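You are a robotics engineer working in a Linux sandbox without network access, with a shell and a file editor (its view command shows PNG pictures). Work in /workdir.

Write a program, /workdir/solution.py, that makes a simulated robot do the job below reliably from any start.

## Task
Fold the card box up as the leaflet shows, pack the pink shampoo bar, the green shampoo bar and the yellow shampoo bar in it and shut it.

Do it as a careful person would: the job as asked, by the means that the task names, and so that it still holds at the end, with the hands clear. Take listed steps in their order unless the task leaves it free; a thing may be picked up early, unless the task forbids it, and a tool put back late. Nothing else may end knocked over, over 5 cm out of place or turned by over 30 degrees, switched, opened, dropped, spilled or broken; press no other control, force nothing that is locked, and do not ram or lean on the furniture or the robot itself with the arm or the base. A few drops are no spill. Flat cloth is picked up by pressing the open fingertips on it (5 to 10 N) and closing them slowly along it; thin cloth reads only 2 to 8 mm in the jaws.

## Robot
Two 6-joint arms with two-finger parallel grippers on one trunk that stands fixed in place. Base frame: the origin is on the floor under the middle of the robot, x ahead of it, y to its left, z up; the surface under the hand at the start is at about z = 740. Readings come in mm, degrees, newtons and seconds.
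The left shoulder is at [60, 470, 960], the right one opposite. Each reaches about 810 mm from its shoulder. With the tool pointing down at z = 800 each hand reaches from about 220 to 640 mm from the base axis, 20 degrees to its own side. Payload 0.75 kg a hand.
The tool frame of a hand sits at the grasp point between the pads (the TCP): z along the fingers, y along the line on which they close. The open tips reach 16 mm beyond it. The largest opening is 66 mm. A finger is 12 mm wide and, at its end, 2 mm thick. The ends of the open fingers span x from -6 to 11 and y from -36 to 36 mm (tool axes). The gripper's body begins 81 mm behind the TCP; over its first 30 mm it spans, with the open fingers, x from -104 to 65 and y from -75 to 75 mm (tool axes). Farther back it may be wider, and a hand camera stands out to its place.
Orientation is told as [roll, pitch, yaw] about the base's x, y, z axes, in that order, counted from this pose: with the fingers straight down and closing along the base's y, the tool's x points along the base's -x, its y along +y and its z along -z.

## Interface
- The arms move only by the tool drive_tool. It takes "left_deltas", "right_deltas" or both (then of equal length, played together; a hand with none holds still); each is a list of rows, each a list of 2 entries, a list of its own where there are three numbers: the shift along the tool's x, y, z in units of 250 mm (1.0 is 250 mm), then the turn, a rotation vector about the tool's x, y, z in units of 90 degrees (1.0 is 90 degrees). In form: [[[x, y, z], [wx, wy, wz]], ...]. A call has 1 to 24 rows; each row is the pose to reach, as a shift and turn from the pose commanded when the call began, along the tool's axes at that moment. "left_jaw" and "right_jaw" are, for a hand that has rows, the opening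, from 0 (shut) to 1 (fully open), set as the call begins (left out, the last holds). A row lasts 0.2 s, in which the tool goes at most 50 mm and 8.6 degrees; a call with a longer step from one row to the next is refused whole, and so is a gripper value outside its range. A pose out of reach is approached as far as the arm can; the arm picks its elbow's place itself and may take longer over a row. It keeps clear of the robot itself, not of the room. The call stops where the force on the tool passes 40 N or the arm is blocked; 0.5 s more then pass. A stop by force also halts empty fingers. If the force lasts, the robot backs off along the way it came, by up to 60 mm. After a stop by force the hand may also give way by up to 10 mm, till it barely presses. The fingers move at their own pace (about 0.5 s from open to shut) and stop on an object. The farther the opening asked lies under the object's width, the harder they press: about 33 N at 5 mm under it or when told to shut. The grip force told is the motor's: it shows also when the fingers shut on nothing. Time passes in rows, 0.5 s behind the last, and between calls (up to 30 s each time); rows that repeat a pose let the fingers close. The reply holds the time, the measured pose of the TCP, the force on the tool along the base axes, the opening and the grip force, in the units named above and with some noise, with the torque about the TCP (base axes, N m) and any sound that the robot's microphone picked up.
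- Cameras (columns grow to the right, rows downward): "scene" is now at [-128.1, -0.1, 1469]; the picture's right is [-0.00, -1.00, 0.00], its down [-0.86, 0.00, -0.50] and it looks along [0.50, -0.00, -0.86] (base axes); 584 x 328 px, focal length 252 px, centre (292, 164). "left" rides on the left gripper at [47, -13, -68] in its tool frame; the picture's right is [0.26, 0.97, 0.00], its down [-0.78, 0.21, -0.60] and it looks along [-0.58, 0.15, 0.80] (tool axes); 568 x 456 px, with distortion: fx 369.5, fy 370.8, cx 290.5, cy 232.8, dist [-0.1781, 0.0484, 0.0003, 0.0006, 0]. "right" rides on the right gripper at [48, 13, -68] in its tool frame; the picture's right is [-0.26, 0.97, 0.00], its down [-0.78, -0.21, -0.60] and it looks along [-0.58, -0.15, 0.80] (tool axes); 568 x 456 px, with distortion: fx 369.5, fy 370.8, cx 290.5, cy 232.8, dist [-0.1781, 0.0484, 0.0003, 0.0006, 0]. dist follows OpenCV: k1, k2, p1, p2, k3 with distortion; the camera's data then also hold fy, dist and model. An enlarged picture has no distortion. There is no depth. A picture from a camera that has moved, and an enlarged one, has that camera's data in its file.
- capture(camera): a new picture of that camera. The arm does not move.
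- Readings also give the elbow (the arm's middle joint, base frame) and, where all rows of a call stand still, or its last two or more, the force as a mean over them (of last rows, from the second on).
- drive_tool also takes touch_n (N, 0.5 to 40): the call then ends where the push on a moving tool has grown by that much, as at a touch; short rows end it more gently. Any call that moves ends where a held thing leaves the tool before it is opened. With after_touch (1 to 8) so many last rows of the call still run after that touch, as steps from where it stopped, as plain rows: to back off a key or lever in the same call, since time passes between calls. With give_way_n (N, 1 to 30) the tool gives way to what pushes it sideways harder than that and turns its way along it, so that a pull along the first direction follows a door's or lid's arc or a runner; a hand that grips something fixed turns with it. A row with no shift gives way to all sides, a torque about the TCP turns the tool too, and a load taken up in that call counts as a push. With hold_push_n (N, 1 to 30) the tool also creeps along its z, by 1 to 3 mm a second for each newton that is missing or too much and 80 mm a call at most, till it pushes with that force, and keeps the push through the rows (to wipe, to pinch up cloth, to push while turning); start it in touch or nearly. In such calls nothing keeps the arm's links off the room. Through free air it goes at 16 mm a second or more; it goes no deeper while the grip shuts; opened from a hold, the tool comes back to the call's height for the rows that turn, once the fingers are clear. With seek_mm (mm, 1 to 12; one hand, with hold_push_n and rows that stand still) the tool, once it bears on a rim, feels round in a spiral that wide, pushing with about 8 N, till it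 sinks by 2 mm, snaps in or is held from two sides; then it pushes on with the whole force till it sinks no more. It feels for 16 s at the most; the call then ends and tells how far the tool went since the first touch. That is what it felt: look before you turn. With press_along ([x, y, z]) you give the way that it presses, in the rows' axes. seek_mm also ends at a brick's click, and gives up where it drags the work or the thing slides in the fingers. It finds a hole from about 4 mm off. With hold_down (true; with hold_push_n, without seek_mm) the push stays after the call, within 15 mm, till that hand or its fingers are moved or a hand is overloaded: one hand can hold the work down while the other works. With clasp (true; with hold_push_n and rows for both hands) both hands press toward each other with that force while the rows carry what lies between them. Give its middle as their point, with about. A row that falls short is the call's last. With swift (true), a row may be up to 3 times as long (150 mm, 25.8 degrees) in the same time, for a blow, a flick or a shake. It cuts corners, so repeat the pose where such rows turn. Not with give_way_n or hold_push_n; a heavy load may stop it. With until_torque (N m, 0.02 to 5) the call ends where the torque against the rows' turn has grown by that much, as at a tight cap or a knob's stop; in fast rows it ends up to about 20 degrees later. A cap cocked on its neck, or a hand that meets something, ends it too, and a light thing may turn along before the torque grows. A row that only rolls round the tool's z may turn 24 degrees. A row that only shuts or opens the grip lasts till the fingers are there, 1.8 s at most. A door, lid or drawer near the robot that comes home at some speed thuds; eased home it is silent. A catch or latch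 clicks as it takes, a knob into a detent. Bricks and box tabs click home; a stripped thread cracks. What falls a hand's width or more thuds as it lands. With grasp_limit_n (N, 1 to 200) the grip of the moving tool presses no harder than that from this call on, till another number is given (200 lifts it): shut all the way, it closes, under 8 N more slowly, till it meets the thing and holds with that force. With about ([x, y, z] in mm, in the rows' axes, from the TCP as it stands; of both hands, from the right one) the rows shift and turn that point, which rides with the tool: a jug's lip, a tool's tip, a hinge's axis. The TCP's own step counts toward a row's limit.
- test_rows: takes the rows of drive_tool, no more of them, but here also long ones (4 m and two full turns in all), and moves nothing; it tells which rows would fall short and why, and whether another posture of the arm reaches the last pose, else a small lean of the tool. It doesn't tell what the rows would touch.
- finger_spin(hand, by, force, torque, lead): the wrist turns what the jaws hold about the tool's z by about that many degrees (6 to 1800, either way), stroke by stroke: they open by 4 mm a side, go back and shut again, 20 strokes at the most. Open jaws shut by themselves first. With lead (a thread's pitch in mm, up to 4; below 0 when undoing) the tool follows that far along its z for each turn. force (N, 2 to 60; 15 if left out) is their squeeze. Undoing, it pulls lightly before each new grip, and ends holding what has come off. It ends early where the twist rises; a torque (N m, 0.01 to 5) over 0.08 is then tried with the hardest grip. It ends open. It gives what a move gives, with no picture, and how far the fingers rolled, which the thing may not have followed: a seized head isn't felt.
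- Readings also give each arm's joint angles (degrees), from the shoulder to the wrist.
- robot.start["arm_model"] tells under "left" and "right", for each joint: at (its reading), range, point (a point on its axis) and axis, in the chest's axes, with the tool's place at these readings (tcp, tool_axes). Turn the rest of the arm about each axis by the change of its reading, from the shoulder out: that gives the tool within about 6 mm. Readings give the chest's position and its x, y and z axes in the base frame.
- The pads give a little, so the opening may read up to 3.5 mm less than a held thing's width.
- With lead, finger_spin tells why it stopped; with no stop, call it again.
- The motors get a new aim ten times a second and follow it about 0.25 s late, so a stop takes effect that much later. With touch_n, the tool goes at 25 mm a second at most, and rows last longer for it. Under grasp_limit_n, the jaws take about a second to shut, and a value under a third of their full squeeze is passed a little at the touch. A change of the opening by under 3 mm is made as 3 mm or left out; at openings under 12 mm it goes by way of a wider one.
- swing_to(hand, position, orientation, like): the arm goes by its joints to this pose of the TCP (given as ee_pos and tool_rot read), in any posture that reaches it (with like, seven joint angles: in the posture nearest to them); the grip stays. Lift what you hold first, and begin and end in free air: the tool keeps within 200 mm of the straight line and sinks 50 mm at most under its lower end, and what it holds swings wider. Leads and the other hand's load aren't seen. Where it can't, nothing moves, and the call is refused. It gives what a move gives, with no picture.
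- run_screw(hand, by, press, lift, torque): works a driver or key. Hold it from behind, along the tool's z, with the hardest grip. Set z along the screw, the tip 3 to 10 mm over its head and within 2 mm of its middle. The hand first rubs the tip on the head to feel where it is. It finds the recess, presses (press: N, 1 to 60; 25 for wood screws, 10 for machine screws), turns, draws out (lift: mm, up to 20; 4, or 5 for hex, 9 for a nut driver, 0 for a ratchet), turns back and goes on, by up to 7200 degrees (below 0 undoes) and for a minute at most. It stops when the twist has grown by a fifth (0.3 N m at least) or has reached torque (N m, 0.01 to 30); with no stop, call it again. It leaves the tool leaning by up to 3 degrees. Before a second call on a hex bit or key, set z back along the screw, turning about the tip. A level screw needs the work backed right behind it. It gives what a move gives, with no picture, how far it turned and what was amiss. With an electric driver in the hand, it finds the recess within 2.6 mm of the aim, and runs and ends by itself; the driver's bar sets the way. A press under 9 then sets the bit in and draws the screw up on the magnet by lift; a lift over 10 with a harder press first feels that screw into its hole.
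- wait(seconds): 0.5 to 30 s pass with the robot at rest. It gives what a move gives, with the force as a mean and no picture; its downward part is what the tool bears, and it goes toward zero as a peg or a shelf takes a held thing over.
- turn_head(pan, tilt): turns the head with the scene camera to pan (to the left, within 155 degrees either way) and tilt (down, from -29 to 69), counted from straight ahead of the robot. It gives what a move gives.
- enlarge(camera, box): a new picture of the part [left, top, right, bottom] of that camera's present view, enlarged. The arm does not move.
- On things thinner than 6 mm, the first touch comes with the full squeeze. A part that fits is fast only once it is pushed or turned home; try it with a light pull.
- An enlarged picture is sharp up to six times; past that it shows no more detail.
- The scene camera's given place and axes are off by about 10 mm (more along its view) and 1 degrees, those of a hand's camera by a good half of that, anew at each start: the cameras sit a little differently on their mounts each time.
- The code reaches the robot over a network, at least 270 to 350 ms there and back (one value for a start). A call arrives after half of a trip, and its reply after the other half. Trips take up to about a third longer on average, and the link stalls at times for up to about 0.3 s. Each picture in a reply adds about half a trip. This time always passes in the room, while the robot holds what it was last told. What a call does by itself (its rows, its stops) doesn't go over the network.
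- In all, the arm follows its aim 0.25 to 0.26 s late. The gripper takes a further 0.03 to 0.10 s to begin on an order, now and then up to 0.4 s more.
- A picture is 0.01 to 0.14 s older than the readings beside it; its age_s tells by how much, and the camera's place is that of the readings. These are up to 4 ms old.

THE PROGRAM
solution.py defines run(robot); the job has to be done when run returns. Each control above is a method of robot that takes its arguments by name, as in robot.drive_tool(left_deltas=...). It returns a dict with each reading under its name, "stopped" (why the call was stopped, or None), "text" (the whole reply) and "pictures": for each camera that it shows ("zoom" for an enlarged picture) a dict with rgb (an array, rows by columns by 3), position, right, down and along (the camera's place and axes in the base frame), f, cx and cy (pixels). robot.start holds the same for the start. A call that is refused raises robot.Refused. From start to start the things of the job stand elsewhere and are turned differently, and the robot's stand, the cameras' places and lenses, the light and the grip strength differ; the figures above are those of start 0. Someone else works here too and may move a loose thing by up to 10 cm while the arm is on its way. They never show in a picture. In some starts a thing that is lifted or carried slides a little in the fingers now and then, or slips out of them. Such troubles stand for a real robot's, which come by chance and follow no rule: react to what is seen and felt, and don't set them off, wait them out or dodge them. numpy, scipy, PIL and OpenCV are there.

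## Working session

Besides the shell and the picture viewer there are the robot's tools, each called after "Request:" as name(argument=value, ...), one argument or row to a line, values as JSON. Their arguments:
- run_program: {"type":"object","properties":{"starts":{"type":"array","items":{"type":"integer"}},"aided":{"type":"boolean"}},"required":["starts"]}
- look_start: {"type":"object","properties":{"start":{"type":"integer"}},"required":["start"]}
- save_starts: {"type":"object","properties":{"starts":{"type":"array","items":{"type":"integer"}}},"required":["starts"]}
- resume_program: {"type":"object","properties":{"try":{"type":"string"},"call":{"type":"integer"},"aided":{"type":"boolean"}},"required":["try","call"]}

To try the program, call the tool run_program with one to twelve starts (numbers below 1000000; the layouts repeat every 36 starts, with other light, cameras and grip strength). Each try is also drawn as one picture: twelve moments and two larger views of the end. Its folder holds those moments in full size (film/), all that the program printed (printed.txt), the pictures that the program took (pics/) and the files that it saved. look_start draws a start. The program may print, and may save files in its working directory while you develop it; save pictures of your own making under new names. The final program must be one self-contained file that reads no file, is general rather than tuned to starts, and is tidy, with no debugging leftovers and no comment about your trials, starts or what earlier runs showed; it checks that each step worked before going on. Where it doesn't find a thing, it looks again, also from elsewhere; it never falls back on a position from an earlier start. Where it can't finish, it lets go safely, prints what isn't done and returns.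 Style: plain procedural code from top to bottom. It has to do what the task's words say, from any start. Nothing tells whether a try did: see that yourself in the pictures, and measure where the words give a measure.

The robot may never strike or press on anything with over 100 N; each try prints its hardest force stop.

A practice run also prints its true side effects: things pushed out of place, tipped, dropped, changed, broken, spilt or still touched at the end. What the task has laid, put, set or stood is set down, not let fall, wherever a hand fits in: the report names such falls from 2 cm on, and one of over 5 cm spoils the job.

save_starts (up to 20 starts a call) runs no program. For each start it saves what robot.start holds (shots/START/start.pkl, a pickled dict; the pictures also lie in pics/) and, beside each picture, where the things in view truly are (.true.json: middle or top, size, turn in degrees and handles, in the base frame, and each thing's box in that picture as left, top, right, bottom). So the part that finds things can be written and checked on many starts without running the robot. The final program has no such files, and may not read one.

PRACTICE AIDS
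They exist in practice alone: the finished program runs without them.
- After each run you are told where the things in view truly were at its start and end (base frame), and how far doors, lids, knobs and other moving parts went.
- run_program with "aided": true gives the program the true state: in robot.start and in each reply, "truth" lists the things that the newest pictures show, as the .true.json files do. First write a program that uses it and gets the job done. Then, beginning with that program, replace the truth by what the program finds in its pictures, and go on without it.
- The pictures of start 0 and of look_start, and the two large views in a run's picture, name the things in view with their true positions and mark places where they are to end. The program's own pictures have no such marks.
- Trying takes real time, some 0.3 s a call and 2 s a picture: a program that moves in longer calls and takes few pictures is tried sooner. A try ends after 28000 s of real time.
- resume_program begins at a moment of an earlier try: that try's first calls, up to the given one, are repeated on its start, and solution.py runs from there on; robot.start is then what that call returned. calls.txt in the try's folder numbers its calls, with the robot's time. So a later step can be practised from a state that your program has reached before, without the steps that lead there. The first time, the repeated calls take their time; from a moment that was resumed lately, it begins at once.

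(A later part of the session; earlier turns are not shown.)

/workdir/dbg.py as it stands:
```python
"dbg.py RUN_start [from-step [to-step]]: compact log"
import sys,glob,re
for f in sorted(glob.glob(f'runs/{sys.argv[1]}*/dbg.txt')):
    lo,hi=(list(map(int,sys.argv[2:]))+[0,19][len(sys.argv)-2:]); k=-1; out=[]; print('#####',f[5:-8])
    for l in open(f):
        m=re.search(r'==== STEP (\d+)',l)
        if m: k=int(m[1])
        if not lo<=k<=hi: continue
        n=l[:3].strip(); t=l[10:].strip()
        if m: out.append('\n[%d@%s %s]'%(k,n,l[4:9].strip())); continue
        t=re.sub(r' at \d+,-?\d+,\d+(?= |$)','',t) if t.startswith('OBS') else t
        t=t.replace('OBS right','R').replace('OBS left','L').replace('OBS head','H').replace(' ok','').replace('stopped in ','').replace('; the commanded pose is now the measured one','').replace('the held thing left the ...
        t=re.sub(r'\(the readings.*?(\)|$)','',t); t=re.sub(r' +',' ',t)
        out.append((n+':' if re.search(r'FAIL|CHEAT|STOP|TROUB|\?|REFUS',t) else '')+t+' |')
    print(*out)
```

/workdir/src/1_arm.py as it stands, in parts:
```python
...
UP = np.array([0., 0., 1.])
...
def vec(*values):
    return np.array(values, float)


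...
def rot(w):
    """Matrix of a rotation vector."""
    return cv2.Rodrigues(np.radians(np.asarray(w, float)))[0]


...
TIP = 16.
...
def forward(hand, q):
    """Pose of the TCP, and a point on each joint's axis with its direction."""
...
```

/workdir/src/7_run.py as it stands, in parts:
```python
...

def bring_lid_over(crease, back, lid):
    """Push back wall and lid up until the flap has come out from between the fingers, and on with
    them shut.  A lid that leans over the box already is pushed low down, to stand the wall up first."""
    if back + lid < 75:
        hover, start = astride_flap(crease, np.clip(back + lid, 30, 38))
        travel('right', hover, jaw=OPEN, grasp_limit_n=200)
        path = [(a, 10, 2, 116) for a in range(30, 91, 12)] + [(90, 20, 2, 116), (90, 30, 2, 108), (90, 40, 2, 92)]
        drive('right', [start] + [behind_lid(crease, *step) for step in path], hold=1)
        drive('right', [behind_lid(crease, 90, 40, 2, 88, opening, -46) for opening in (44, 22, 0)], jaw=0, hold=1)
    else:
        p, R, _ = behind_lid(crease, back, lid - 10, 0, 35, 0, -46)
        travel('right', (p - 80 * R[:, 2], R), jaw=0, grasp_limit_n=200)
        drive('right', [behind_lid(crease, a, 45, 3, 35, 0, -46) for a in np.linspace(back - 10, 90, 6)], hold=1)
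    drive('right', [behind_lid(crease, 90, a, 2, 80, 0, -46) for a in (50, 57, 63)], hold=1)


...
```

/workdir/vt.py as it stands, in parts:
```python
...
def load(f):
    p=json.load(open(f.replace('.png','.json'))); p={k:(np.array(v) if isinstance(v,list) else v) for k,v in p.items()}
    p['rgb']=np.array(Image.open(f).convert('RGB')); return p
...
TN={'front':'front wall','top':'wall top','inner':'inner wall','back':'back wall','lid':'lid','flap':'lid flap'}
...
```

```bash
cd /workdir; export OMP_NUM_THREADS=1 OPENBLAS_NUM_THREADS=1; for s in 14 20 26 16 18; do python3 dbg.py 086_start$s 11 11 | sed 's/BAR head [a-z]* |//g; s/ e[0-9.]* off[^|]*|/ |/g' | cut -c1-700; done; for s in 26 14; do n=$(grep "> pin_front" runs/086_start$s/dbg.txt | sed -n 2p | awk '{print $1}'); python3 mv.py 086_start$s $((n+5)) $((n+26)) B L P T box | cut -c1-130; done
```

```text
##### 086_start14

[11@849 1885s] H -1 -3 0.6 B 30/38 L 14/-1 P 42/53 | > pin_front | L -1 -1 0.6 B 30/38 P 42/53 | BAR head pink at 394,-52,743 | BAR head green at 336,-56,743 | BAR head yellow at 282,-55,743 | 877:TROUBLE the lid does not stay shut ['shut_lid:1802'] | > let_go | 
[11@879 1950s] BAR head pink at 394,-52,743 | BAR head green at 336,-56,743 | BAR head yellow at 282,-55,743 | H -0 -2 0.8 B 53/52 L 49/50 P 66/37 | > pin_front | L -1 -0 0.9 T 82/94 I 97/85 P 66/37 | BAR head pink at 393,-73,743 | BAR head green at 334,-81,743 | BAR head yellow at 280,-83,743 | 907:TROUBLE the lid does not stay shut ['shut_lid:1802'] | > let_go | 
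[11@909 2012s] BAR head pink at 393,-73,743 | BAR head green at 334,-81,743 | BAR head yellow at 280,-83,743 | 911:H -1 -3 1.0 B 47/39? L 31/43? P 65/-3? | 913:R FAIL -1 -3 1.0 T 82/94 I 97/85 B 47/47? L 31/51? P 65/-2? | 915:R FAIL -14 20 19.0 T 82/94 I 97/85 B 47/52? L 31/55? P 65/-2? | > pin_front | 918:L FAIL -14 20 19.0 T 82/94 I 97/85 L 31/47 P 65/-2 | 921:TROUBLE the top of the front wall was missed ['shut_lid:1781', 'g:1928', 'pin_front:1438'] | > let_go | 
[11@928 2053s] 929:H FAIL -15 28 17.0 L 31/47 P 65/-2 | H -2 -2 0.6 L 31/47 P 65/-2 | > pin_front | L -1 -1 0.2 T 82/95 I 97/84 L 31/47 P 65/-2 | BAR head pink at 376,-55,743 | BAR head green at 318,-46,743 | BAR head yellow at 266,-35,743 | 956:TROUBLE the lid does not stay shut ['shut_lid:1802'] | > let_go | END F 89 T 95 I 84 B 53 L 56 P -17 s+ 90 w+ 92 f+ 90 b+ 88 s- 90 w- 92 f- 90 b- 89 |
##### 086_start20

[11@738 1646s] H 2 2 0.3 B 33/38 L 5/-1 | > pin_front | L 4 5 0.3 B 33/38 | BAR head pink at 287,-39,743 | BAR head green at 343,-38,743 | BAR head yellow at 401,-40,743 | 766:TROUBLE the lid does not stay shut ['shut_lid:1802'] | > let_go | 
[11@768 1711s] BAR head pink at 287,-39,743 | BAR head green at 343,-38,743 | BAR head yellow at 401,-40,743 | H 3 4 -0.5 B 29/46 L 61/40 P 65/69 | > pin_front | L 2 6 -0.5 T 82/89 I 97/90 B 29/46 L 61/40 | BAR head pink at 293,-28,743 | BAR head green at 348,-27,743 | BAR head yellow at 404,-28,743 | 796:TROUBLE the lid does not stay shut ['shut_lid:1802'] | > let_go | 
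[11@798 1771s] BAR head pink at 293,-28,743 | BAR head green at 348,-27,743 | BAR head yellow at 404,-28,743 | H 3 3 0.3 B 41/nan L 47/40 P 68/71 | > pin_front | L 3 5 0.1 T 82/94 I 97/85 B 41/47 L 47/40 |    END F 89 T 94 I 85 B 87 L 95 P 85 s+ 90 w+ 97 f+ 90 b+ 89 s- 90 w- 96 f- 90 b- 89 |
##### 086_start26

[11@682 1534s] H -1 -6 0.8 B 30/38 L 12/2 | > pin_front | L -2 -3 1.0 B 30/38 | 694:STOP row 1 (right hand): force at 44 N  | 694:TROUBLE the right hand was stopped: row 1 (right hand): force at 44 N ['shut_lid:1787', 'go:271', 'drive:1897', 'drive:267'] | > let_go | 
[11@704 1583s] BAR head pink at 286,-55,743 | BAR head green at 339,-54,743 | BAR head yellow at 394,-55,743 | H -1 -5 0.1 B 43/47 L 37/32 P 64/56 | > pin_front | L -2 -4 0.4 T 82/92 I 97/87 L 37/32 P 64/56 |    END F 89 T 94 I 85 B 87 L 95 P 84 s+ 90 w+ 96 f+ 90 b+ 89 s- 90 w- 97 f- 90 b- 89 |
##### 086_start16

[11@742 1676s] H -4 2 -0.6 L 3/-1 | > pin_front | L -2 7 -1.0 T 82/89 I 97/90 | 754:STOP row 1 (right hand): force at 43 N  | 754:TROUBLE the right hand was stopped: row 1 (right hand): force at 43 N ['shut_lid:1787', 'go:271', 'drive:1897', 'drive:267'] | > let_go | 
[11@764 1725s] BAR head pink at 405,-40,743 | BAR head green at 348,-35,743 | BAR head yellow at 295,-30,743 | H -4 7 -0.1 B 83/47 L 80/28 P 66/57 | > pin_front | L -4 7 -0.6 T 82/94 I 97/86 B 83/47 L 80/28 P 66/57 |    END F 89 T 95 I 84 B 87 L 95 P 84 s+ 90 w+ 96 f+ 90 b+ 89 s- 90 w- 94 f- 90 b- 89 |
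##### 086_start18

[11@801 1796s] H 0 0 -0.1 B 30/38 L 9/-1 | > pin_front | L -1 2 0.1 B 30/38 | 813:STOP row 1 (right hand): force at 47 N  | 813:TROUBLE the right hand was stopped: row 1 (right hand): force at 47 N ['shut_lid:1787', 'go:271', 'drive:1897', 'drive:267'] | > let_go | 
[11@823 1846s] BAR head pink at 391,-58,743 | BAR head green at 334,-59,743 | BAR head yellow at 280,-58,743 | H -1 1 -0.4 B 46/49 L 36/32 P 66/57 | > pin_front | L -1 3 0.1 P 66/57 |    END F 89 T 89 I 91 B 87 L 95 P 84 s+ 90 w+ 90 f+ 90 b+ 90 s- 90 w- 95 f- 90 b- 90 |
688 l pin_front:1436   tip    0  -65  52.2 err   0  -0  1.0 w  8.1 f  0 T 82 B 38 L 2 P nan box 2 3 -1 t0
689 r bring_lid_o:1764 tip    0  258 163.4 err   0   2 -0.1 w 66.0 f  0 T 82 B nan L 2 P 54 box 2 3 -1 t0
690 r bring_lid_o:1766 tip    1  -11 141.6 err   1   0  1.5 w 66.0 f  0 T 83 B nan L 39 P 54 box 2 3 -1 t0
691 r bring_lid_o:1767 tip    1   13 116.1 err   1  -3  1.1 w  0.0 f 24 T 84 B 90 L 42 P 53 box 2 3 -1 t0
692 r bring_lid_o:1772 tip   -1    1  88.6 err  -1  -0  4.3 w  0.0 f 24 T 89 B 91 L 60 P 49 box 2 3 -1 t0
693 l shut_lid:1785    tip   -7  -72  48.3 err  -7  -7 -1.8 w  3.1 f  0 T 91 B 91 L 54 P 76 box -5 -1 -1 t0
695 r let_go:1824      tip   -9   -1  98.7 err  -2  -1  7.5 w 14.1 f  0 T 92 B 83 L 66 P 84 box -5 -1 -1 t0
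696 r let_go:1825      tip  -11   26 128.5 err  -4   0 13.4 w 14.1 f  0 T 92 B 78 L 46 P 57 box -5 -1 -1 t0
697 r let_go:1826      tip  -12   25 181.4 err  -4  -0 16.2 w 66.0 f  0 T 92 B nan L 43 P 56 box -5 -1 -1 t0
699 r let_go:1828      tip   26  403 272.7 err   3  -0 -1.3 w 66.0 f  0 T 92 B 49 L 33 P nan box -5 -1 -1 t0
700 l let_go:1824      tip  -27  -80  57.1 err -19 -11  6.2 w 23.3 f  0 T 92 B 47 L nan P nan box -5 -5 -1 t0
701 l let_go:1825      tip  -28  -94 101.1 err -21  -9 19.3 w 23.3 f  0 T 92 B 47 L nan P nan box -5 -5 -1 t0
702 l let_go:1826      tip  -30  -95 151.8 err -22 -10 20.0 w 65.8 f  0 T 92 B nan L 32 P 56 box -5 -5 -1 t0
704 l let_go:1828      tip   23 -536 274.5 err  -1   0  0.5 w 65.8 f  0 T nan B 47 L 32 P 56 box -5 -5 -1 t0
707 l look_from:876    tip  107 -105 146.8 err  -2  -1 -2.1 w 65.8 f  0 T 92 B 47 L 32 P 56 box 1 5 -0 t0
709 l pin_front:1434   tip   -0  -65 113.9 err  -0  -1  0.6 w  8.8 f  0 T 92 B 47 L 32 P nan box 2 4 -0 t0
855 l pin_front:1436   tip   -1  -67  51.2 err  -1  -2  0.0 w  8.2 f  0 T 81 B 38 L nan P nan box -0 2 -1 t0
856 r bring_lid_o:1764 tip    1  257 161.4 err   1   1 -1.9 w 66.0 f  0 T 81 B nan L -1 P 53 box -0 3 -1 t0
857 r bring_lid_o:1766 tip    3  -11 136.6 err   3   0 -3.4 w 65.9 f  0 T 81 B nan L 40 P 53 box -0 3 -1 t0
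858 r bring_lid_o:1767 tip    3   15 112.7 err   3  -2 -2.3 w  0.0 f 26 T 81 B 90 L 42 P 53 box -0 3 -1 t0
859 r bring_lid_o:1772 tip    2    3  84.3 err   2   2  0.1 w  0.0 f 26 T 81 B 91 L 62 P 48 box -0 3 -1 t0
860 l shut_lid:1785    tip   -6  -74  45.1 err  -6 -10 -4.9 w  8.9 f  0 T 85 B 91 L 59 P 77 box -4 2 -1 t0
861 r shut_lid:1787    tip   -3    0  80.4 err  -3   3  2.4 w  0.0 f 26 T 86 B 91 L 65 P 87 box -4 3 -1 t0
862 r shut_lid:1787    tip   -3   -3  71.2 err  -3   2  1.1 w  0.0 f 26 T 88 B 91 L 73 P 93 box -4 4 -1 t0
863 r shut_lid:1787    tip   -4   -4  71.3 err  -4   3  6.5 w  0.0 f 25 T 91 B 92 L 72 P 94 box -5 4 -1 t0
864 l shut_lid:1790    tip   -6  -72  43.6 err  -6  -9 -7.9 w 12.9 f  0 T 92 B 92 L 72 P 95 box -5 4 -1 t0
865 l shut_lid:1790    tip   -6  -73  42.5 err  -6 -11 -10.5 w 16.3 f  0 T 92 B 92 L 72 P 95 box -5 4 -1 t0
866 l shut_lid:1790    tip   -6  -74  41.1 err  -5 -14 -13.7 w 21.2 f  0 T 93 B 92 L 72 P 96 box -5 3 -1 t0
867 l shut_lid:1793    tip   -6  -74  46.1 err  -6  -6 -1.8 w  0.0 f 24 T 94 B 91 L 72 P 94 box -6 1 -1 t0
868 l unpin_front:1443 tip   -0 -148  94.1 err  -0  -0 -0.8 w  0.0 f 24 T 94 B 91 L 72 P 93 box -6 0 -1 t0
869 l shut_lid:1795    tip  -10 -139 206.0 err   2  -2 -3.6 w  0.0 f 24 T 94 B 91 L 72 P 93 box -6 0 -1 t0
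870 l shut_lid:1795    tip   26 -533 274.7 err   1  -0  0.7 w 66.0 f  0 T 94 B 91 L 72 P 92 box -7 -1 -1 t0
871 r shut_lid:1796    tip   -5  -10  51.9 err  -4  -1  3.7 w  0.0 f 26 T 94 B 91 L 88 P 5 box -7 -3 -1 t0
872 r shut_lid:1798    tip   -4  -10  61.3 err   1   0 -0.4 w  0.0 f 26 T 94 B 90 L 81 P 25 box -7 -3 -1 t0
873 r shut_lid:1798    tip   -4  -10  91.7 err  -1  -0  0.4 w  0.0 f 26 T 94 B 84 L 69 P 25 box -7 -3 -1 t0
874 r shut_lid:1798    tip   -3  -11 171.6 err   1  -0 -0.1 w  0.0 f 25 T 94 B 64 L 58 P 26 box -7 -3 -1 t0
875 r shut_lid:1799    tip   18  409 274.7 err   1   1  0.7 w 66.0 f  0 T nan B 52 L 50 P 37 box -7 -3 -1 t0
```

```bash
cd /workdir; export OMP_NUM_THREADS=1 OPENBLAS_NUM_THREADS=1; cat > t22.py <<'E'
"shut attempts in short"
from vt import *
for r in sorted(sum((glob.glob(f'runs/{a}*/log.pkl') for a in sys.argv[1:]),[])):
    L=pickle.load(open(r,'rb')); out=None
    for e in L:
        if e['kind']=='step':
            if out: print(out)
            out=r[5:-8].replace('start','').ljust(7) if e['k']==11 else None; k=0
        if out and e['kind']=='move':
            p,R=forward(e['hand'],e['read']+e['offset'])[:2]; B=rot(UP*e['est'][1]); now=lambda n:e['now'].get(TN[n],np.nan); who=e['who'].split(':')[0]
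            tips=sorted([(p+R@(0,s*e['w']/2,TIP)-e['est'][0])@B for s in(1,-1)],key=lambda t:t[2]); tv=((vec(*e['box']['centre'])-e['est'][0])@B)[1]
            if who=='pin_front': v0=tv; last='pin %.0f,%.0f'%(tips[0][1],tips[0][2])
            if who=='bring_lid_over': k+=1; last2=' L%.0f P%.0f'%(now('lid'),now('flap')); P0=now('flap') if k<3 else P0
            if who=='shut_lid' and k:
                if last: out+='P0 %.0f '%P0+last+last2; last=None
                if e['hand']=='left' and 0<e['w']<30: out+=' |l %.0f,%.0f w%.0f b%.0f L%.0f P%.0f'%(tips[0][1],tips[0][2],e['w'],tv-v0,now('lid'),now('flap'))
                elif e['hand']=='right' and tips[0][2]<85 and e['push'][2]<0: out+=' |r L%.0f P%.0f'%(now('lid'),now('flap'))
E
python3 t22.py 084 085 086 | grep P0
```

```text
085_10 P0 61 pin -68,49 L60 P58 |l -69,48 w8 b-2 L60 P101 |r L65 P106 |r L74 P112 |r L76 P110 |l -70,48 w9 b-2 L77 P114 |l -71,48 w11 b-2 L76 P118 |l -71,48 w16 b-2 L76 P122 |r L95 P84
085_11 P0 55 pin -69,50 L61 P52 |l -71,49 w7 b-3 L59 P93 |r L64 P99 |r L74 P106 |r L81 P104 |l -71,49 w11 b-3 L81 P109 |l -72,49 w13 b-3 L80 P115 |l -75,49 w19 b-5 L81 P120 |r L94 P86
085_3  P0 62 pin -67,50 L66 P62 |l -67,49 w7 b0 L63 P100 |r L65 P106 |r L75 P112 |r L78 P110 |l -68,49 w10 b0 L78 P115 |l -68,49 w13 b0 L76 P120 |l -69,49 w18 b-2 L76 P124 |r L95 P84
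085_31 P0 54 pin -70,50 L61 P54 |l -73,47 w7 b0 L59 P83 |r L64 P91 |r L73 P98 |r L83 P94 |l -72,37 w13 b2 L86 P94 |l -74,34 w17 b2 L86 P95 |l -76,32 w22 b4 L86 P94 |l -72,38 w12 b2 L86 P91 |r L95 P85
085_4  P0 61 pin -69,50 L60 P59 |l -69,49 w8 b-2 L60 P98 |r L65 P104 |r L74 P109 |r L77 P109 |l -70,49 w10 b-1 L76 P114 |l -70,49 w13 b-1 L76 P118 |l -70,49 w17 b-2 L75 P123 |r L94 P86
085_5  P0 55 pin -68,49 L114 P55 |l -69,48 w9 b-3 L113 P55 |r L117 P55 |r L119 P55 |r L119 P55 |l -69,49 w12 b-3 L119 P55 |l -68,49 w16 b-3 L119 P55 |l -68,49 w21 b-3 L120 P55 |r L120 P55
085_5  P0 88 pin -69,48 L106 P115 |l -66,48 w8 b1 L106 P115 |l -66,49 w12 b1 L115 P108 |l -67,49 w17 b1 L115 P108 |l -67,49 w21 b1 L115 P108 |r L128 P88
085_8  P0 65 pin -68,50 L60 P64 |l -68,49 w8 b-2 L61 P100 |r L66 P105 |r L74 P111 |r L76 P111 |l -68,49 w10 b-1 L76 P116 |l -69,49 w14 b-1 L75 P120 |l -70,49 w17 b-2 L74 P124 |r L95 P85
085_9  P0 54 pin -69,48 L61 P52 |l -71,46 w4 b-1 L58 P78 |r L63 P91 |r L63 P88 |r L80 P96 |l -70,46 w11 b0 L81 P98 |l -74,40 w16 b1 L85 P91 |l -73,39 w21 b5 L85 P91 |r L95 P84
086_13 P0 55 pin -70,51 L61 P52 |l -70,50 w7 b-1 L58 P92 |r L62 P95 |r L70 P106 |r L78 P107 |l -71,50 w10 b-1 L78 P112 |l -72,50 w14 b-1 L77 P118 |l -72,50 w17 b-1 L76 P122 |r L95 P85
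086_14 P0 53 pin -70,48 L62 P48 |l -78,43 w9 b-0 L59 P77 |r L65 P87 |r L73 P93 |r L72 P94 |l -77,40 w13 b2 L72 P95 |l -80,38 w16 b2 L72 P95 |l -82,34 w21 b1 L72 P96 |r L88 P5
086_14 P0 37 pin -70,49 L70 P33 |l -81,27 w9 b7 L73 P52 |r L75 P46 |r L83 P9 |r L88 P-20 |l -74,26 w13 b26 L88 P-24 |l -73,26 w17 b27 L88 P-25 |l -74,26 w22 b27 L88 P-27 |r L92 P-22
086_14 P0 -2 pin -69,48 L72 P-2 |l -67,48 w8 b0 L72 P-28 |r L74 P-42 |r L76 P-59 |r L84 P-74 |l -68,48 w11 b0 L84 P-71 |l -68,48 w14 b0 L82 P-66 |l -69,48 w18 b0 L82 P-62 |r L93 P-35
086_16 P0 53 pin -66,48 L58 P52 |l -72,45 w4 b-6 L52 P82
086_16 P0 56 pin -69,48 L59 P54 |l -73,47 w5 b-4 L53 P80 |r L61 P101 |r L69 P109 |r L76 P111 |l -72,48 w11 b-4 L76 P116 |l -73,48 w14 b-4 L74 P120 |l -73,48 w18 b-4 L73 P124 |r L95 P85
086_17 P0 59 pin -68,50 L61 P56 |l -70,49 w7 b-3 L61 P99 |r L61 P97 |r L75 P110 |r L77 P109 |l -71,49 w10 b-2 L77 P114 |l -71,49 w13 b-3 L76 P118 |l -74,49 w18 b-5 L77 P123 |r L94 P86
086_18 P0 53 pin -69,49 L61 P49 |l -75,46 w3 b-2 L57 P69
086_18 P0 57 pin -68,49 L60 P55 |l -70,48 w7 b-2 L58 P93 |r L64 P101 |r L74 P106 |r L83 P104 |l -70,49 w10 b-2 L83 P107 |l -70,48 w14 b-2 L82 P116 |l -71,49 w17 b-2 L82 P120 |r L94 P85
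086_20 P0 56 pin -69,50 L61 P54 |l -70,49 w8 b-2 L59 P94 |r L62 P95 |r L71 P106 |r L73 P107 |l -70,49 w12 b-2 L73 P112 |l -70,49 w15 b-2 L73 P117 |l -71,49 w20 b-2 L72 P124 |r L73 P95
086_20 P0 69 pin -69,49 L65 P69 |l -68,49 w7 b1 L61 P97 |r L62 P95 |r L73 P107 |r L73 P108 |l -69,49 w12 b0 L73 P113 |l -70,49 w15 b0 L72 P118 |l -70,49 w19 b-1 L72 P124 |r L73 P95
086_20 P0 71 pin -69,49 L63 P71 |l -68,48 w8 b0 L61 P97 |r L67 P103 |r L75 P107 |r L78 P109 |l -68,49 w11 b0 L78 P113 |l -69,49 w13 b0 L77 P118 |l -71,49 w18 b-1 L77 P123 |r L95 P85
086_21 P0 56 pin -67,48 L60 P55 |l -69,47 w8 b-4 L59 P100 |r L66 P107 |r L74 P111 |r L76 P110 |l -70,47 w10 b-4 L76 P115 |l -70,47 w13 b-4 L75 P120 |l -71,47 w17 b-5 L74 P124 |r L95 P85
086_24 P0 52 pin -68,49 L60 P50 |l -72,47 w2 b-2 L55 P75 |r L62 P96 |r L70 P104 |r L82 P101 |l -71,47 w10 b-2 L82 P108 |l -72,48 w14 b-2 L81 P116 |l -72,48 w17 b-2 L80 P120 |r L94 P85
086_26 P0 54 pin -68,49 L60 P49 |l -73,48 w3 b-4 L54 P76
086_26 P0 56 pin -68,49 L61 P54 |l -71,48 w7 b-3 L58 P93 |r L72 P107 |r L83 P102 |l -71,48 w11 b-3 L83 P110 |l -72,48 w13 b-3 L82 P116 |l -72,48 w17 b-3 L82 P120 |r L95 P84
086_35 P0 55 pin -68,49 L61 P55 |l -70,48 w8 b-3 L60 P95 |r L64 P101 |r L73 P106 |r L80 P106 |l -70,48 w12 b-2 L83 P111 |l -71,48 w15 b-2 L82 P115 |l -72,48 w19 b-2 L82 P120 |r L95 P85
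```

```bash
cd /workdir && cp -r src bak/src_086 && wc -l src/*.py && cat src/7_run.py
```

```text
  312 src/1_arm.py
  342 src/2_sight.py
  252 src/3_look.py
  362 src/4_fold.py
  228 src/5_front.py
  237 src/6_pack.py
  129 src/7_run.py
   94 src/dev.py
   13 src/x1.py
 1969 total


# ---------------------------------------------------------------- shutting the lid

SHUT = dict(back=87.5, lid=94, flap=85)


def lid_angle(crease):
    """The lid's angle, from the place of the fingertip that bears on it."""
    return heading(tip_place(crease, 1) - (0, 46.6)) % 360 - 90


def is_shut():
    """A lid that is not down leaves a bar in sight, or else hides the edge of the far side."""
    box.angle.update(SHUT)
    picture = scene_picture(corners(box.p, box.yaw), 30)
    place = search(picture, rig.scene_pose, 30, box.yaw + np.arange(-10, 11, 2))
    fits = [refine(picture, rig.scene_pose, *at, box.angle, spread((8, 8, 3), creases=1.5))
            for at in (place, (box.p, box.yaw))]
    bars = [find_bar(picture, rig.scene_pose, colour) for colour in COLOURS]
    far = MARKS.panel == NAMES.index(('side', -1))
    return not any(bars) and any(fit.quality > .65 and far[fit.matched].sum() > .7 * far[fit.shown].sum()
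                                 for fit in filter(None, fits))


def bring_lid_over(crease, back, lid):
    """Push back wall and lid up until the flap has come out from between the fingers, and on with
    them shut.  A lid that leans over the box already is pushed low down, to stand the wall up first."""
    if back + lid < 75:
        hover, start = astride_flap(crease, np.clip(back + lid, 30, 38))
        travel('right', hover, jaw=OPEN, grasp_limit_n=200)
        path = [(a, 10, 2, 116) for a in range(30, 91, 12)] + [(90, 20, 2, 116), (90, 30, 2, 108), (90, 40, 2, 92)]
        drive('right', [start] + [behind_lid(crease, *step) for step in path], hold=1)
        drive('right', [behind_lid(crease, 90, 40, 2, 88, opening, -46) for opening in (44, 22, 0)], jaw=0, hold=1)
    else:
        p, R, _ = behind_lid(crease, back, lid - 10, 0, 35, 0, -46)
        travel('right', (p - 80 * R[:, 2], R), jaw=0, grasp_limit_n=200)
        drive('right', [behind_lid(crease, a, 45, 3, 35, 0, -46) for a in np.linspace(back - 10, 90, 6)], hold=1)
    drive('right', [behind_lid(crease, 90, a, 2, 80, 0, -46) for a in (50, 57, 63)], hold=1)


def shut_lid():
    """The right hand brings the lid over.  The left one holds the front wall and, with its upper
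    finger, turns the flap in behind it."""
    if 'lid' in doubted() and is_shut():
        return
    look()
    pin, crease = pin_front(), lid_crease()
    expect([dict(back=back, lid=lid, flap=65) for back in range(30, 91, 6) for lid in range(0, 85, 6)])
    bring_lid_over(crease, box.angle['back'], box.angle['lid'])
    holding = force(pin, -5, -12)
    drive('left', [outer_tip(pin, 0, 48, -tilt, 9) for tilt in (40, 34, 29)], push=holding)
    for lid, push in ((68, 3), (74, 4), (78, 5)):
        go('right', behind_lid(crease, 90, lid, push, 80, 0, -46))
    stalled = lid_angle(crease)
    for opening, tilt in ((13, 34), (17, 38), (22, 41)):
        go('left', outer_tip(pin, 0, 48, -tilt, opening), jaw=opening, push=holding, hold=1)
        if lid_angle(crease) > max(78, stalled + 3):
            break
    go('left', outer_tip(pin, 0, 48, -40, 0), jaw=0, push=-8 * UP)
    unpin_front(pin)
    park('left')
    drive('right', [behind_lid(crease, 90, 84, 5, 80, 0, -46), behind_lid(crease, 90, 90, 6, 80, 0, -46)], hold=15)
    for by in (10, 30, 80):
        rise('right', by)
    park('right')
    call('wait', seconds=5)
    if not is_shut():
        raise Trouble('the lid does not stay shut')


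# ---------------------------------------------------------------- the job

def get_ready():
    for hand in HANDS:
        settle(hand)
        park(hand)
    calibrate()
    x = corners(box.p, box.yaw)[:, 0]
    job.near, job.far = x.min(), max(512, x.max() + 12)
    survey()


def let_go():
    """Open both hands and draw them back, first the one that moved last while the other still holds."""
    for hand in sorted(HANDS, key=lambda hand: hand != rig.last):
        for _ in range(3):
            try:
                p, R = pose(hand)
                if p[2] < TABLE + 220:
                    go(hand, (p, R), jaw=min(OPEN, width(hand) + 14), hold=2)
                    go(hand, (p - 35 * R[:, 2], R))
                    go(hand, (p - 35 * R[:, 2] + 50 * UP, R), jaw=OPEN, hold=2)
                settle(hand)
                park(hand)
                break
            except Trouble:
                restart(hand, read_pose(hand))


STEPS = [('find the box and the bars', get_ready),
         ('raise one side', raise_first_side),
         ('raise the other side', raise_other_side),
         ('fold the ears in', fold_ears),
         ('bend the inner wall', bend_hook),
         ('roll the front wall over', roll_front),
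         ('fold the far wing', lambda: fold_wing(-1)),
         ('fold the near wing', lambda: fold_wing(1)),
         ('lift the flap', lift_flap),
         ('raise the back wall', raise_back_wall),
         ('pack the bars', pack_bars),
         ('shut the lid', shut_lid)]


def run(robot):
    warnings.filterwarnings('ignore', 'Gimbal lock')
    rig.robot, rig.reading = robot, dict(robot.start)
    for k, (what, step) in enumerate(STEPS):
        for _ in range(4):
            try:
                step()
                break
            except Trouble as trouble:
                print(f'Trying to {what}: {trouble}.')
                let_go()
        else:
            print('Not done: ' + ', '.join(what for what, _ in STEPS[k:]) + '.')
            return
    print('The box is folded, packed and shut.')
```

```bash
cd /workdir && cat src/5_front.py
```

```text
# ---------------------------------------------------------------- the front wall and its roll-over

ROLLED = dict(front=89, top=82, inner=97)


def hook_angle():
    return box.angle['top'] + box.angle['inner']


def scoop(crease, angle, radius, tilt, opening, push):
    """The outer fingertip under a panel at this angle, pushing it on."""
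    return (*outer_tip(crease, *HINGE + turned(angle, radius, -CARD / 2), tilt, opening),
            force(crease, *turned(angle, 0, push)))


def bend_hook():
    """Bend the inner wall up against the front wall, so that it will fold inward later."""
    def left_crease():
        return crease_at('left', 25, -118, (0, -1), (1, 0))

    poses = [('left', outer_tip(left_crease(), x, z, -42, 26)) for x, z in ((60, 4), (-10, 45))]
    bring((372, -215), stroke_poses(0, -120, (0, -1), 45, 30) + poses, [WHOLE, (-30, 70, -190, -150, 0),
                                                                   (-50, 100, -240, -150, 12)])
    for _ in range(7):
        if hook_angle() > 8.5:
            break
        expect(sweep('top', -2, 50))
        stroke(crease_at('right', 0, -120, (0, -1)), 45, hook_angle(), 30, 0)
        look_at_crease(0, -120, (0, -1))
    else:
        raise Trouble('the inner wall does not lift')
    if hook_angle() < 55:
        lean_on('right', (-15, -94), (0, -1), 38, 15)
        seen_from_hand('left', (25, -120, 10), tilted(left_crease(), -42))
        crease = left_crease()
        expect(sweep('top', 0, 96))
        travel('left', outer_tip(crease, 60, 70, -42, 26), jaw=26, grasp_limit_n=200)
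        drive('left', [outer_tip(crease, x, 4, -42, 26) for x in (60, 36)])
        drive('left', [scoop(crease, angle, 36, -42, 26, 6) for angle in np.linspace(12, 128, 13)], hold=16)
        drive('left', [outer_tip(crease, x, z, -42, 26) for x, z in ((-10, 45), (20, 55), (60, 70))])
        park('left')
        rise('right', 70)
        look_at_crease(0, -120, (0, -1))
    if hook_angle() < 55:
        raise Trouble('the inner wall does not stay bent')


def hook_pinch(crease, wall, hook, radius=24):
    """The pose that pinches the bent inner wall, which points this way, with the front wall at an angle."""
    return inner_tip(crease, *HINGE + turned(wall, 45.1) + turned(hook, radius), hook - 90, 0)


def stand_front_wall(crease):
    """Get a fingertip under the front wall and push it upright.  Returns the push that this takes."""
    wall, hook = box.angle['front'], hook_angle()
    if wall < 11:
        travel('left', hook_pinch(crease, wall, wall + hook, 85), jaw=34, grasp_limit_n=200)
        go('left', hook_pinch(crease, wall, wall + hook))
        grip('left', 0, 4)
        drive('left', [hook_pinch(crease, a, hook + 30 * a / 45) for a in np.linspace(0, 45, 8)[1:]],
              push=4 * UP, hold=15)
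        go('left', hook_pinch(crease, 20, hook + 15))
        grip('left', OPEN)
        wall = 13
    else:
        travel('left', outer_tip(crease, 62, 90, -20, OPEN), jaw=OPEN, grasp_limit_n=200)
    x, z = np.maximum(HINGE + turned(wall - 12, 36), 5)
    drive('left', [outer_tip(crease, 62, z + 20, -20, OPEN), outer_tip(crease, 54, z, -38, OPEN),
                   outer_tip(crease, x, z, -38, OPEN)])
    drive('left', [scoop(crease, a, 33, -38, OPEN, 6) for a in np.linspace(wall + 5, 90, 10)], hold=1)
    push = 6
    for _ in range(3):
        short = tip_place(crease, 1)[0] - CARD / 2
        if short < 1:
            break
        push = min(14, push + max(1.5, .8 * short))
        go('left', outer_tip(crease, 1.5, 34.5, -38, OPEN), push=force(crease, -push, 0), still=True, hold=1)
    return push


def roll_over(crease, push):
    """With the outer tip against the upright wall, fold the inner wall down with the inner tip and
    squeeze the two together, rocking the hand until the tabs are in their slots."""
    go('left', outer_tip(crease, 1.5, 34, -50, OPEN), push=force(crease, -push, 0))
    go('left', outer_tip(crease, 1.5, 34, -50, 48), push=force(crease, -push, 0), jaw=48, hold=1)
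    for bend, z, inward, down in ((80, 32, .8 * push, 2), (95, 31, .6 * push, 4), (110, 29, 3, 7)):
        flat = 6.8 * (bend > 90)
        gap = vec(1.5, z) - (-flat, 46.6) - turned(90 + bend, 37 - flat, -CARD / 2)
        opening = np.hypot(*gap)
        go('left', outer_tip(crease, 1.5, z, heading(gap), opening), push=force(crease, -inward, -down),
           jaw=opening, hold=1, turn=4)
    go('left', outer_tip(crease, 1.5, 26, -2, opening), push=force(crease, -2, -12), hold=1, turn=4)
    closing = ((24, 0, 35), (21, 2, 31), (18, 3, 27), (16, 4, 23), (14, 5, 20))
    drive('left', [outer_tip(crease, 1.5, *step) for step in closing], jaw=0, grasp_limit_n=7, push=-12 * UP, hold=4)
    z = tip_place(crease, 1)[1]
    go('left', outer_tip(crease, 1.5, z, 5, 18), jaw=0, grasp_limit_n=200, push=-6 * UP, hold=3)
    for _ in range(4):
        opening = max(10, width('left') - 5)
        go('left', outer_tip(crease, 1.5, z, -9, opening), turn=3, hold=1)
        go('left', outer_tip(crease, 1.5, z, 6, opening), turn=3, hold=1, push=-4 * UP)
        if width('left') < 11:
            break
    for x, opening in ((6, 22), (15, 50)):
        go('left', outer_tip(crease, x, 18, 6 - opening / 12, opening), jaw=opening, hold=1)
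    go('left', outer_tip(crease, 15, 80, -10, 50))


def front_is_rolled():
    if rig.clicks >= 2:
        expect([ROLLED])
    look()
    return box.angle['front'] > 83 and hook_angle() > 165


def roll_front():
    """The right hand holds the base while the left one stands the front wall up and rolls it over."""
    def left_crease():
        return crease_at('left', 15, -71.5, (0, -1), (1, 0))

    if box.unsure and front_is_rolled():
        return
    poses = [('left', outer_tip(left_crease(), *step)) for step in ((1.5, 6, 6, 22), (54, 5, -38, OPEN))]
    poses.append(('right', inner_tip(crease_at('right', -15, 40, (0, -1)), 0, CARD, 30, 0)))
    bring((350, -95), poses, [(-102, 102, -128, 290, 0), (-102, 102, -140, 0, 12), (-15, 45, -138, 0, 0),
                              (-20, 50, -182, 0, 12)])
    lean_on('right', (-15, 40), (0, -1), 30, 16)
    seen_from_hand('left', (15, -100, 20), tilted(left_crease(), -20))
    crease = left_crease()
    expect([dict(front=wall, top=top, inner=inner) for wall in range(0, 85, 4)
            for top, inner in ((65, 3), (80, 10), (85, 35), (85, 65))] + [ROLLED])
    roll_over(crease, stand_front_wall(crease))
    park('left')
    rise('right', 90)
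    if not front_is_rolled():
        raise Trouble('the tabs are not in their slots')


# ---------------------------------------------------------------- wings, flap and back wall

def fold_wing(s):
    """With the lid still flat on the table, fold one of its wings square."""
    bring((390 + 20 * s, -115 + 25 * s), stroke_poses(92.3 * s, 196, (s, 0), 35.7, 36), [BUILT])
    fold_up(('wing', s), 92.3 * s, 196, (s, 0), 35.7, 87, 36, 4)


def lift_flap():
    """Lift the flap just enough to take it by its faces; it has to keep its spring."""
    bring((385, -110), stroke_poses(0, 249.6, (0, 1), 36.7, 30), [BUILT])
    fold_up('flap', 0, 249.6, (0, 1), 36.7, 37, 30, 0)


def front_crease():
    return crease_at('left', 0, -68, (0, -1), (1, 0))


def lid_crease():
    return crease_at('right', 0, 71.5, (0, 1))


def pin_front():
    """Hold the box down by the top of its front wall, with the left hand leaning out of the lid's way."""
    seen_from_hand('left', (0, -40, 30), tilted(front_crease(), -40))
    crease = front_crease()
    travel('left', outer_tip(crease, 0, 110, -46, 9), jaw=9, grasp_limit_n=200)
    go('left', outer_tip(crease, 0, 55, -46, 9), step=15)
    press('left', outer_tip(crease, 0, 48, -46, 9), 12)
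    if tip_place(crease, 1)[1] < 44:
        raise Trouble('the top of the front wall was missed')
    return crease


def unpin_front(crease):
    drive('left', [outer_tip(crease, 8, 56, -40, 0), outer_tip(crease, 80, 95, -40, 0)])


def flap_pinch(crease, back, flap, radius=22, lid=0):
    """The pose that pinches the flap, which points this way, with the back wall at an angle."""
    at = HINGE + turned(back, 45.1) + turned(back + lid, 133) + turned(flap, radius)
    return inner_tip(crease, *at, flap - 90, 0)


def behind_lid(crease, back, lid, push=2, radius=116, opening=OPEN, tilt=-42):
    """The outer fingertip on the outside of the lid, pushing it shut."""
    at = HINGE + turned(back, 45.1) + turned(back + lid, radius, -CARD / 2)
    return (*outer_tip(crease, *at, tilt, opening), force(crease, *turned(back + lid, 0, push)))


def astride_flap(crease, angle):
    """A straight way in behind a lid at this angle for the open fingers, one on either side of the flap."""
    p, R, _ = behind_lid(crease, angle - 12, 0)
    return [(p - 95 * R[:, 2], R), (p, R)]


def raise_back_wall():
    """Bend the flap, lift the lid by it and push the back wall upright.  It springs half way back,
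    which leaves the box open for packing."""
    poses = [('right', flap_pinch(lid_crease(), 0, 40)), ('right', flap_pinch(lid_crease(), 70, 130)),
             ('right', behind_lid(lid_crease(), 90, 80, 0, 80, 0, -46)[:2]),
             ('left', outer_tip(front_crease(), 0, 48, -29, 9))]
    poses += [('left', bar_pose(u, lean)) for u, lean in zip(SLOTS, (14, 26, 32))]
    bring((max(330, job.near + 70), -60), poses, [BUILT, (-40, 40, -100, 0, 12)])
    back, lid = box.angle['back'], box.angle['lid']
    if back > 28:
        return
    pin, crease, flap = pin_front(), lid_crease(), back + lid + box.angle['flap']
    expect([dict(back=a, lid=b) for a in range(0, 60, 3) for b in (0, 6, 15, 27)])
    expect(sweep('flap', 30, 80))
    travel('right', flap_pinch(crease, back, flap, 80, lid), jaw=34, grasp_limit_n=200)
    go('right', flap_pinch(crease, back, flap, lid=lid))
    grip('right', 0, 4)
    if width('right') < 1:
        raise Trouble('the flap was missed')
    drive('right', [flap_pinch(crease, back, a) for a in np.linspace(flap, back + 104, 8)[1:]], hold=8)
    go('right', flap_pinch(crease, back, back + 80))
    drive('right', [flap_pinch(crease, a, 60 + a) for a in np.linspace(back, 70, 9)], hold=10)
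    drive('right', [flap_pinch(crease, 55, 112), flap_pinch(crease, 36, 93)])
    grip('right', OPEN)
    rise('right', 45)
    upright = [behind_lid(crease, a, 10) for a in range(30, 91, 10)] + [behind_lid(crease, 90, 15)]
    drive('right', astride_flap(crease, 28) + upright, hold=10)
    drive('right', [behind_lid(crease, a, 5) for a in range(80, 29, -10)] + astride_flap(crease, 37)[::-1])
    unpin_front(pin)
    park('left')
    look()
    if box.angle['back'] < 24:
        raise Trouble('the back wall did not rise')
```

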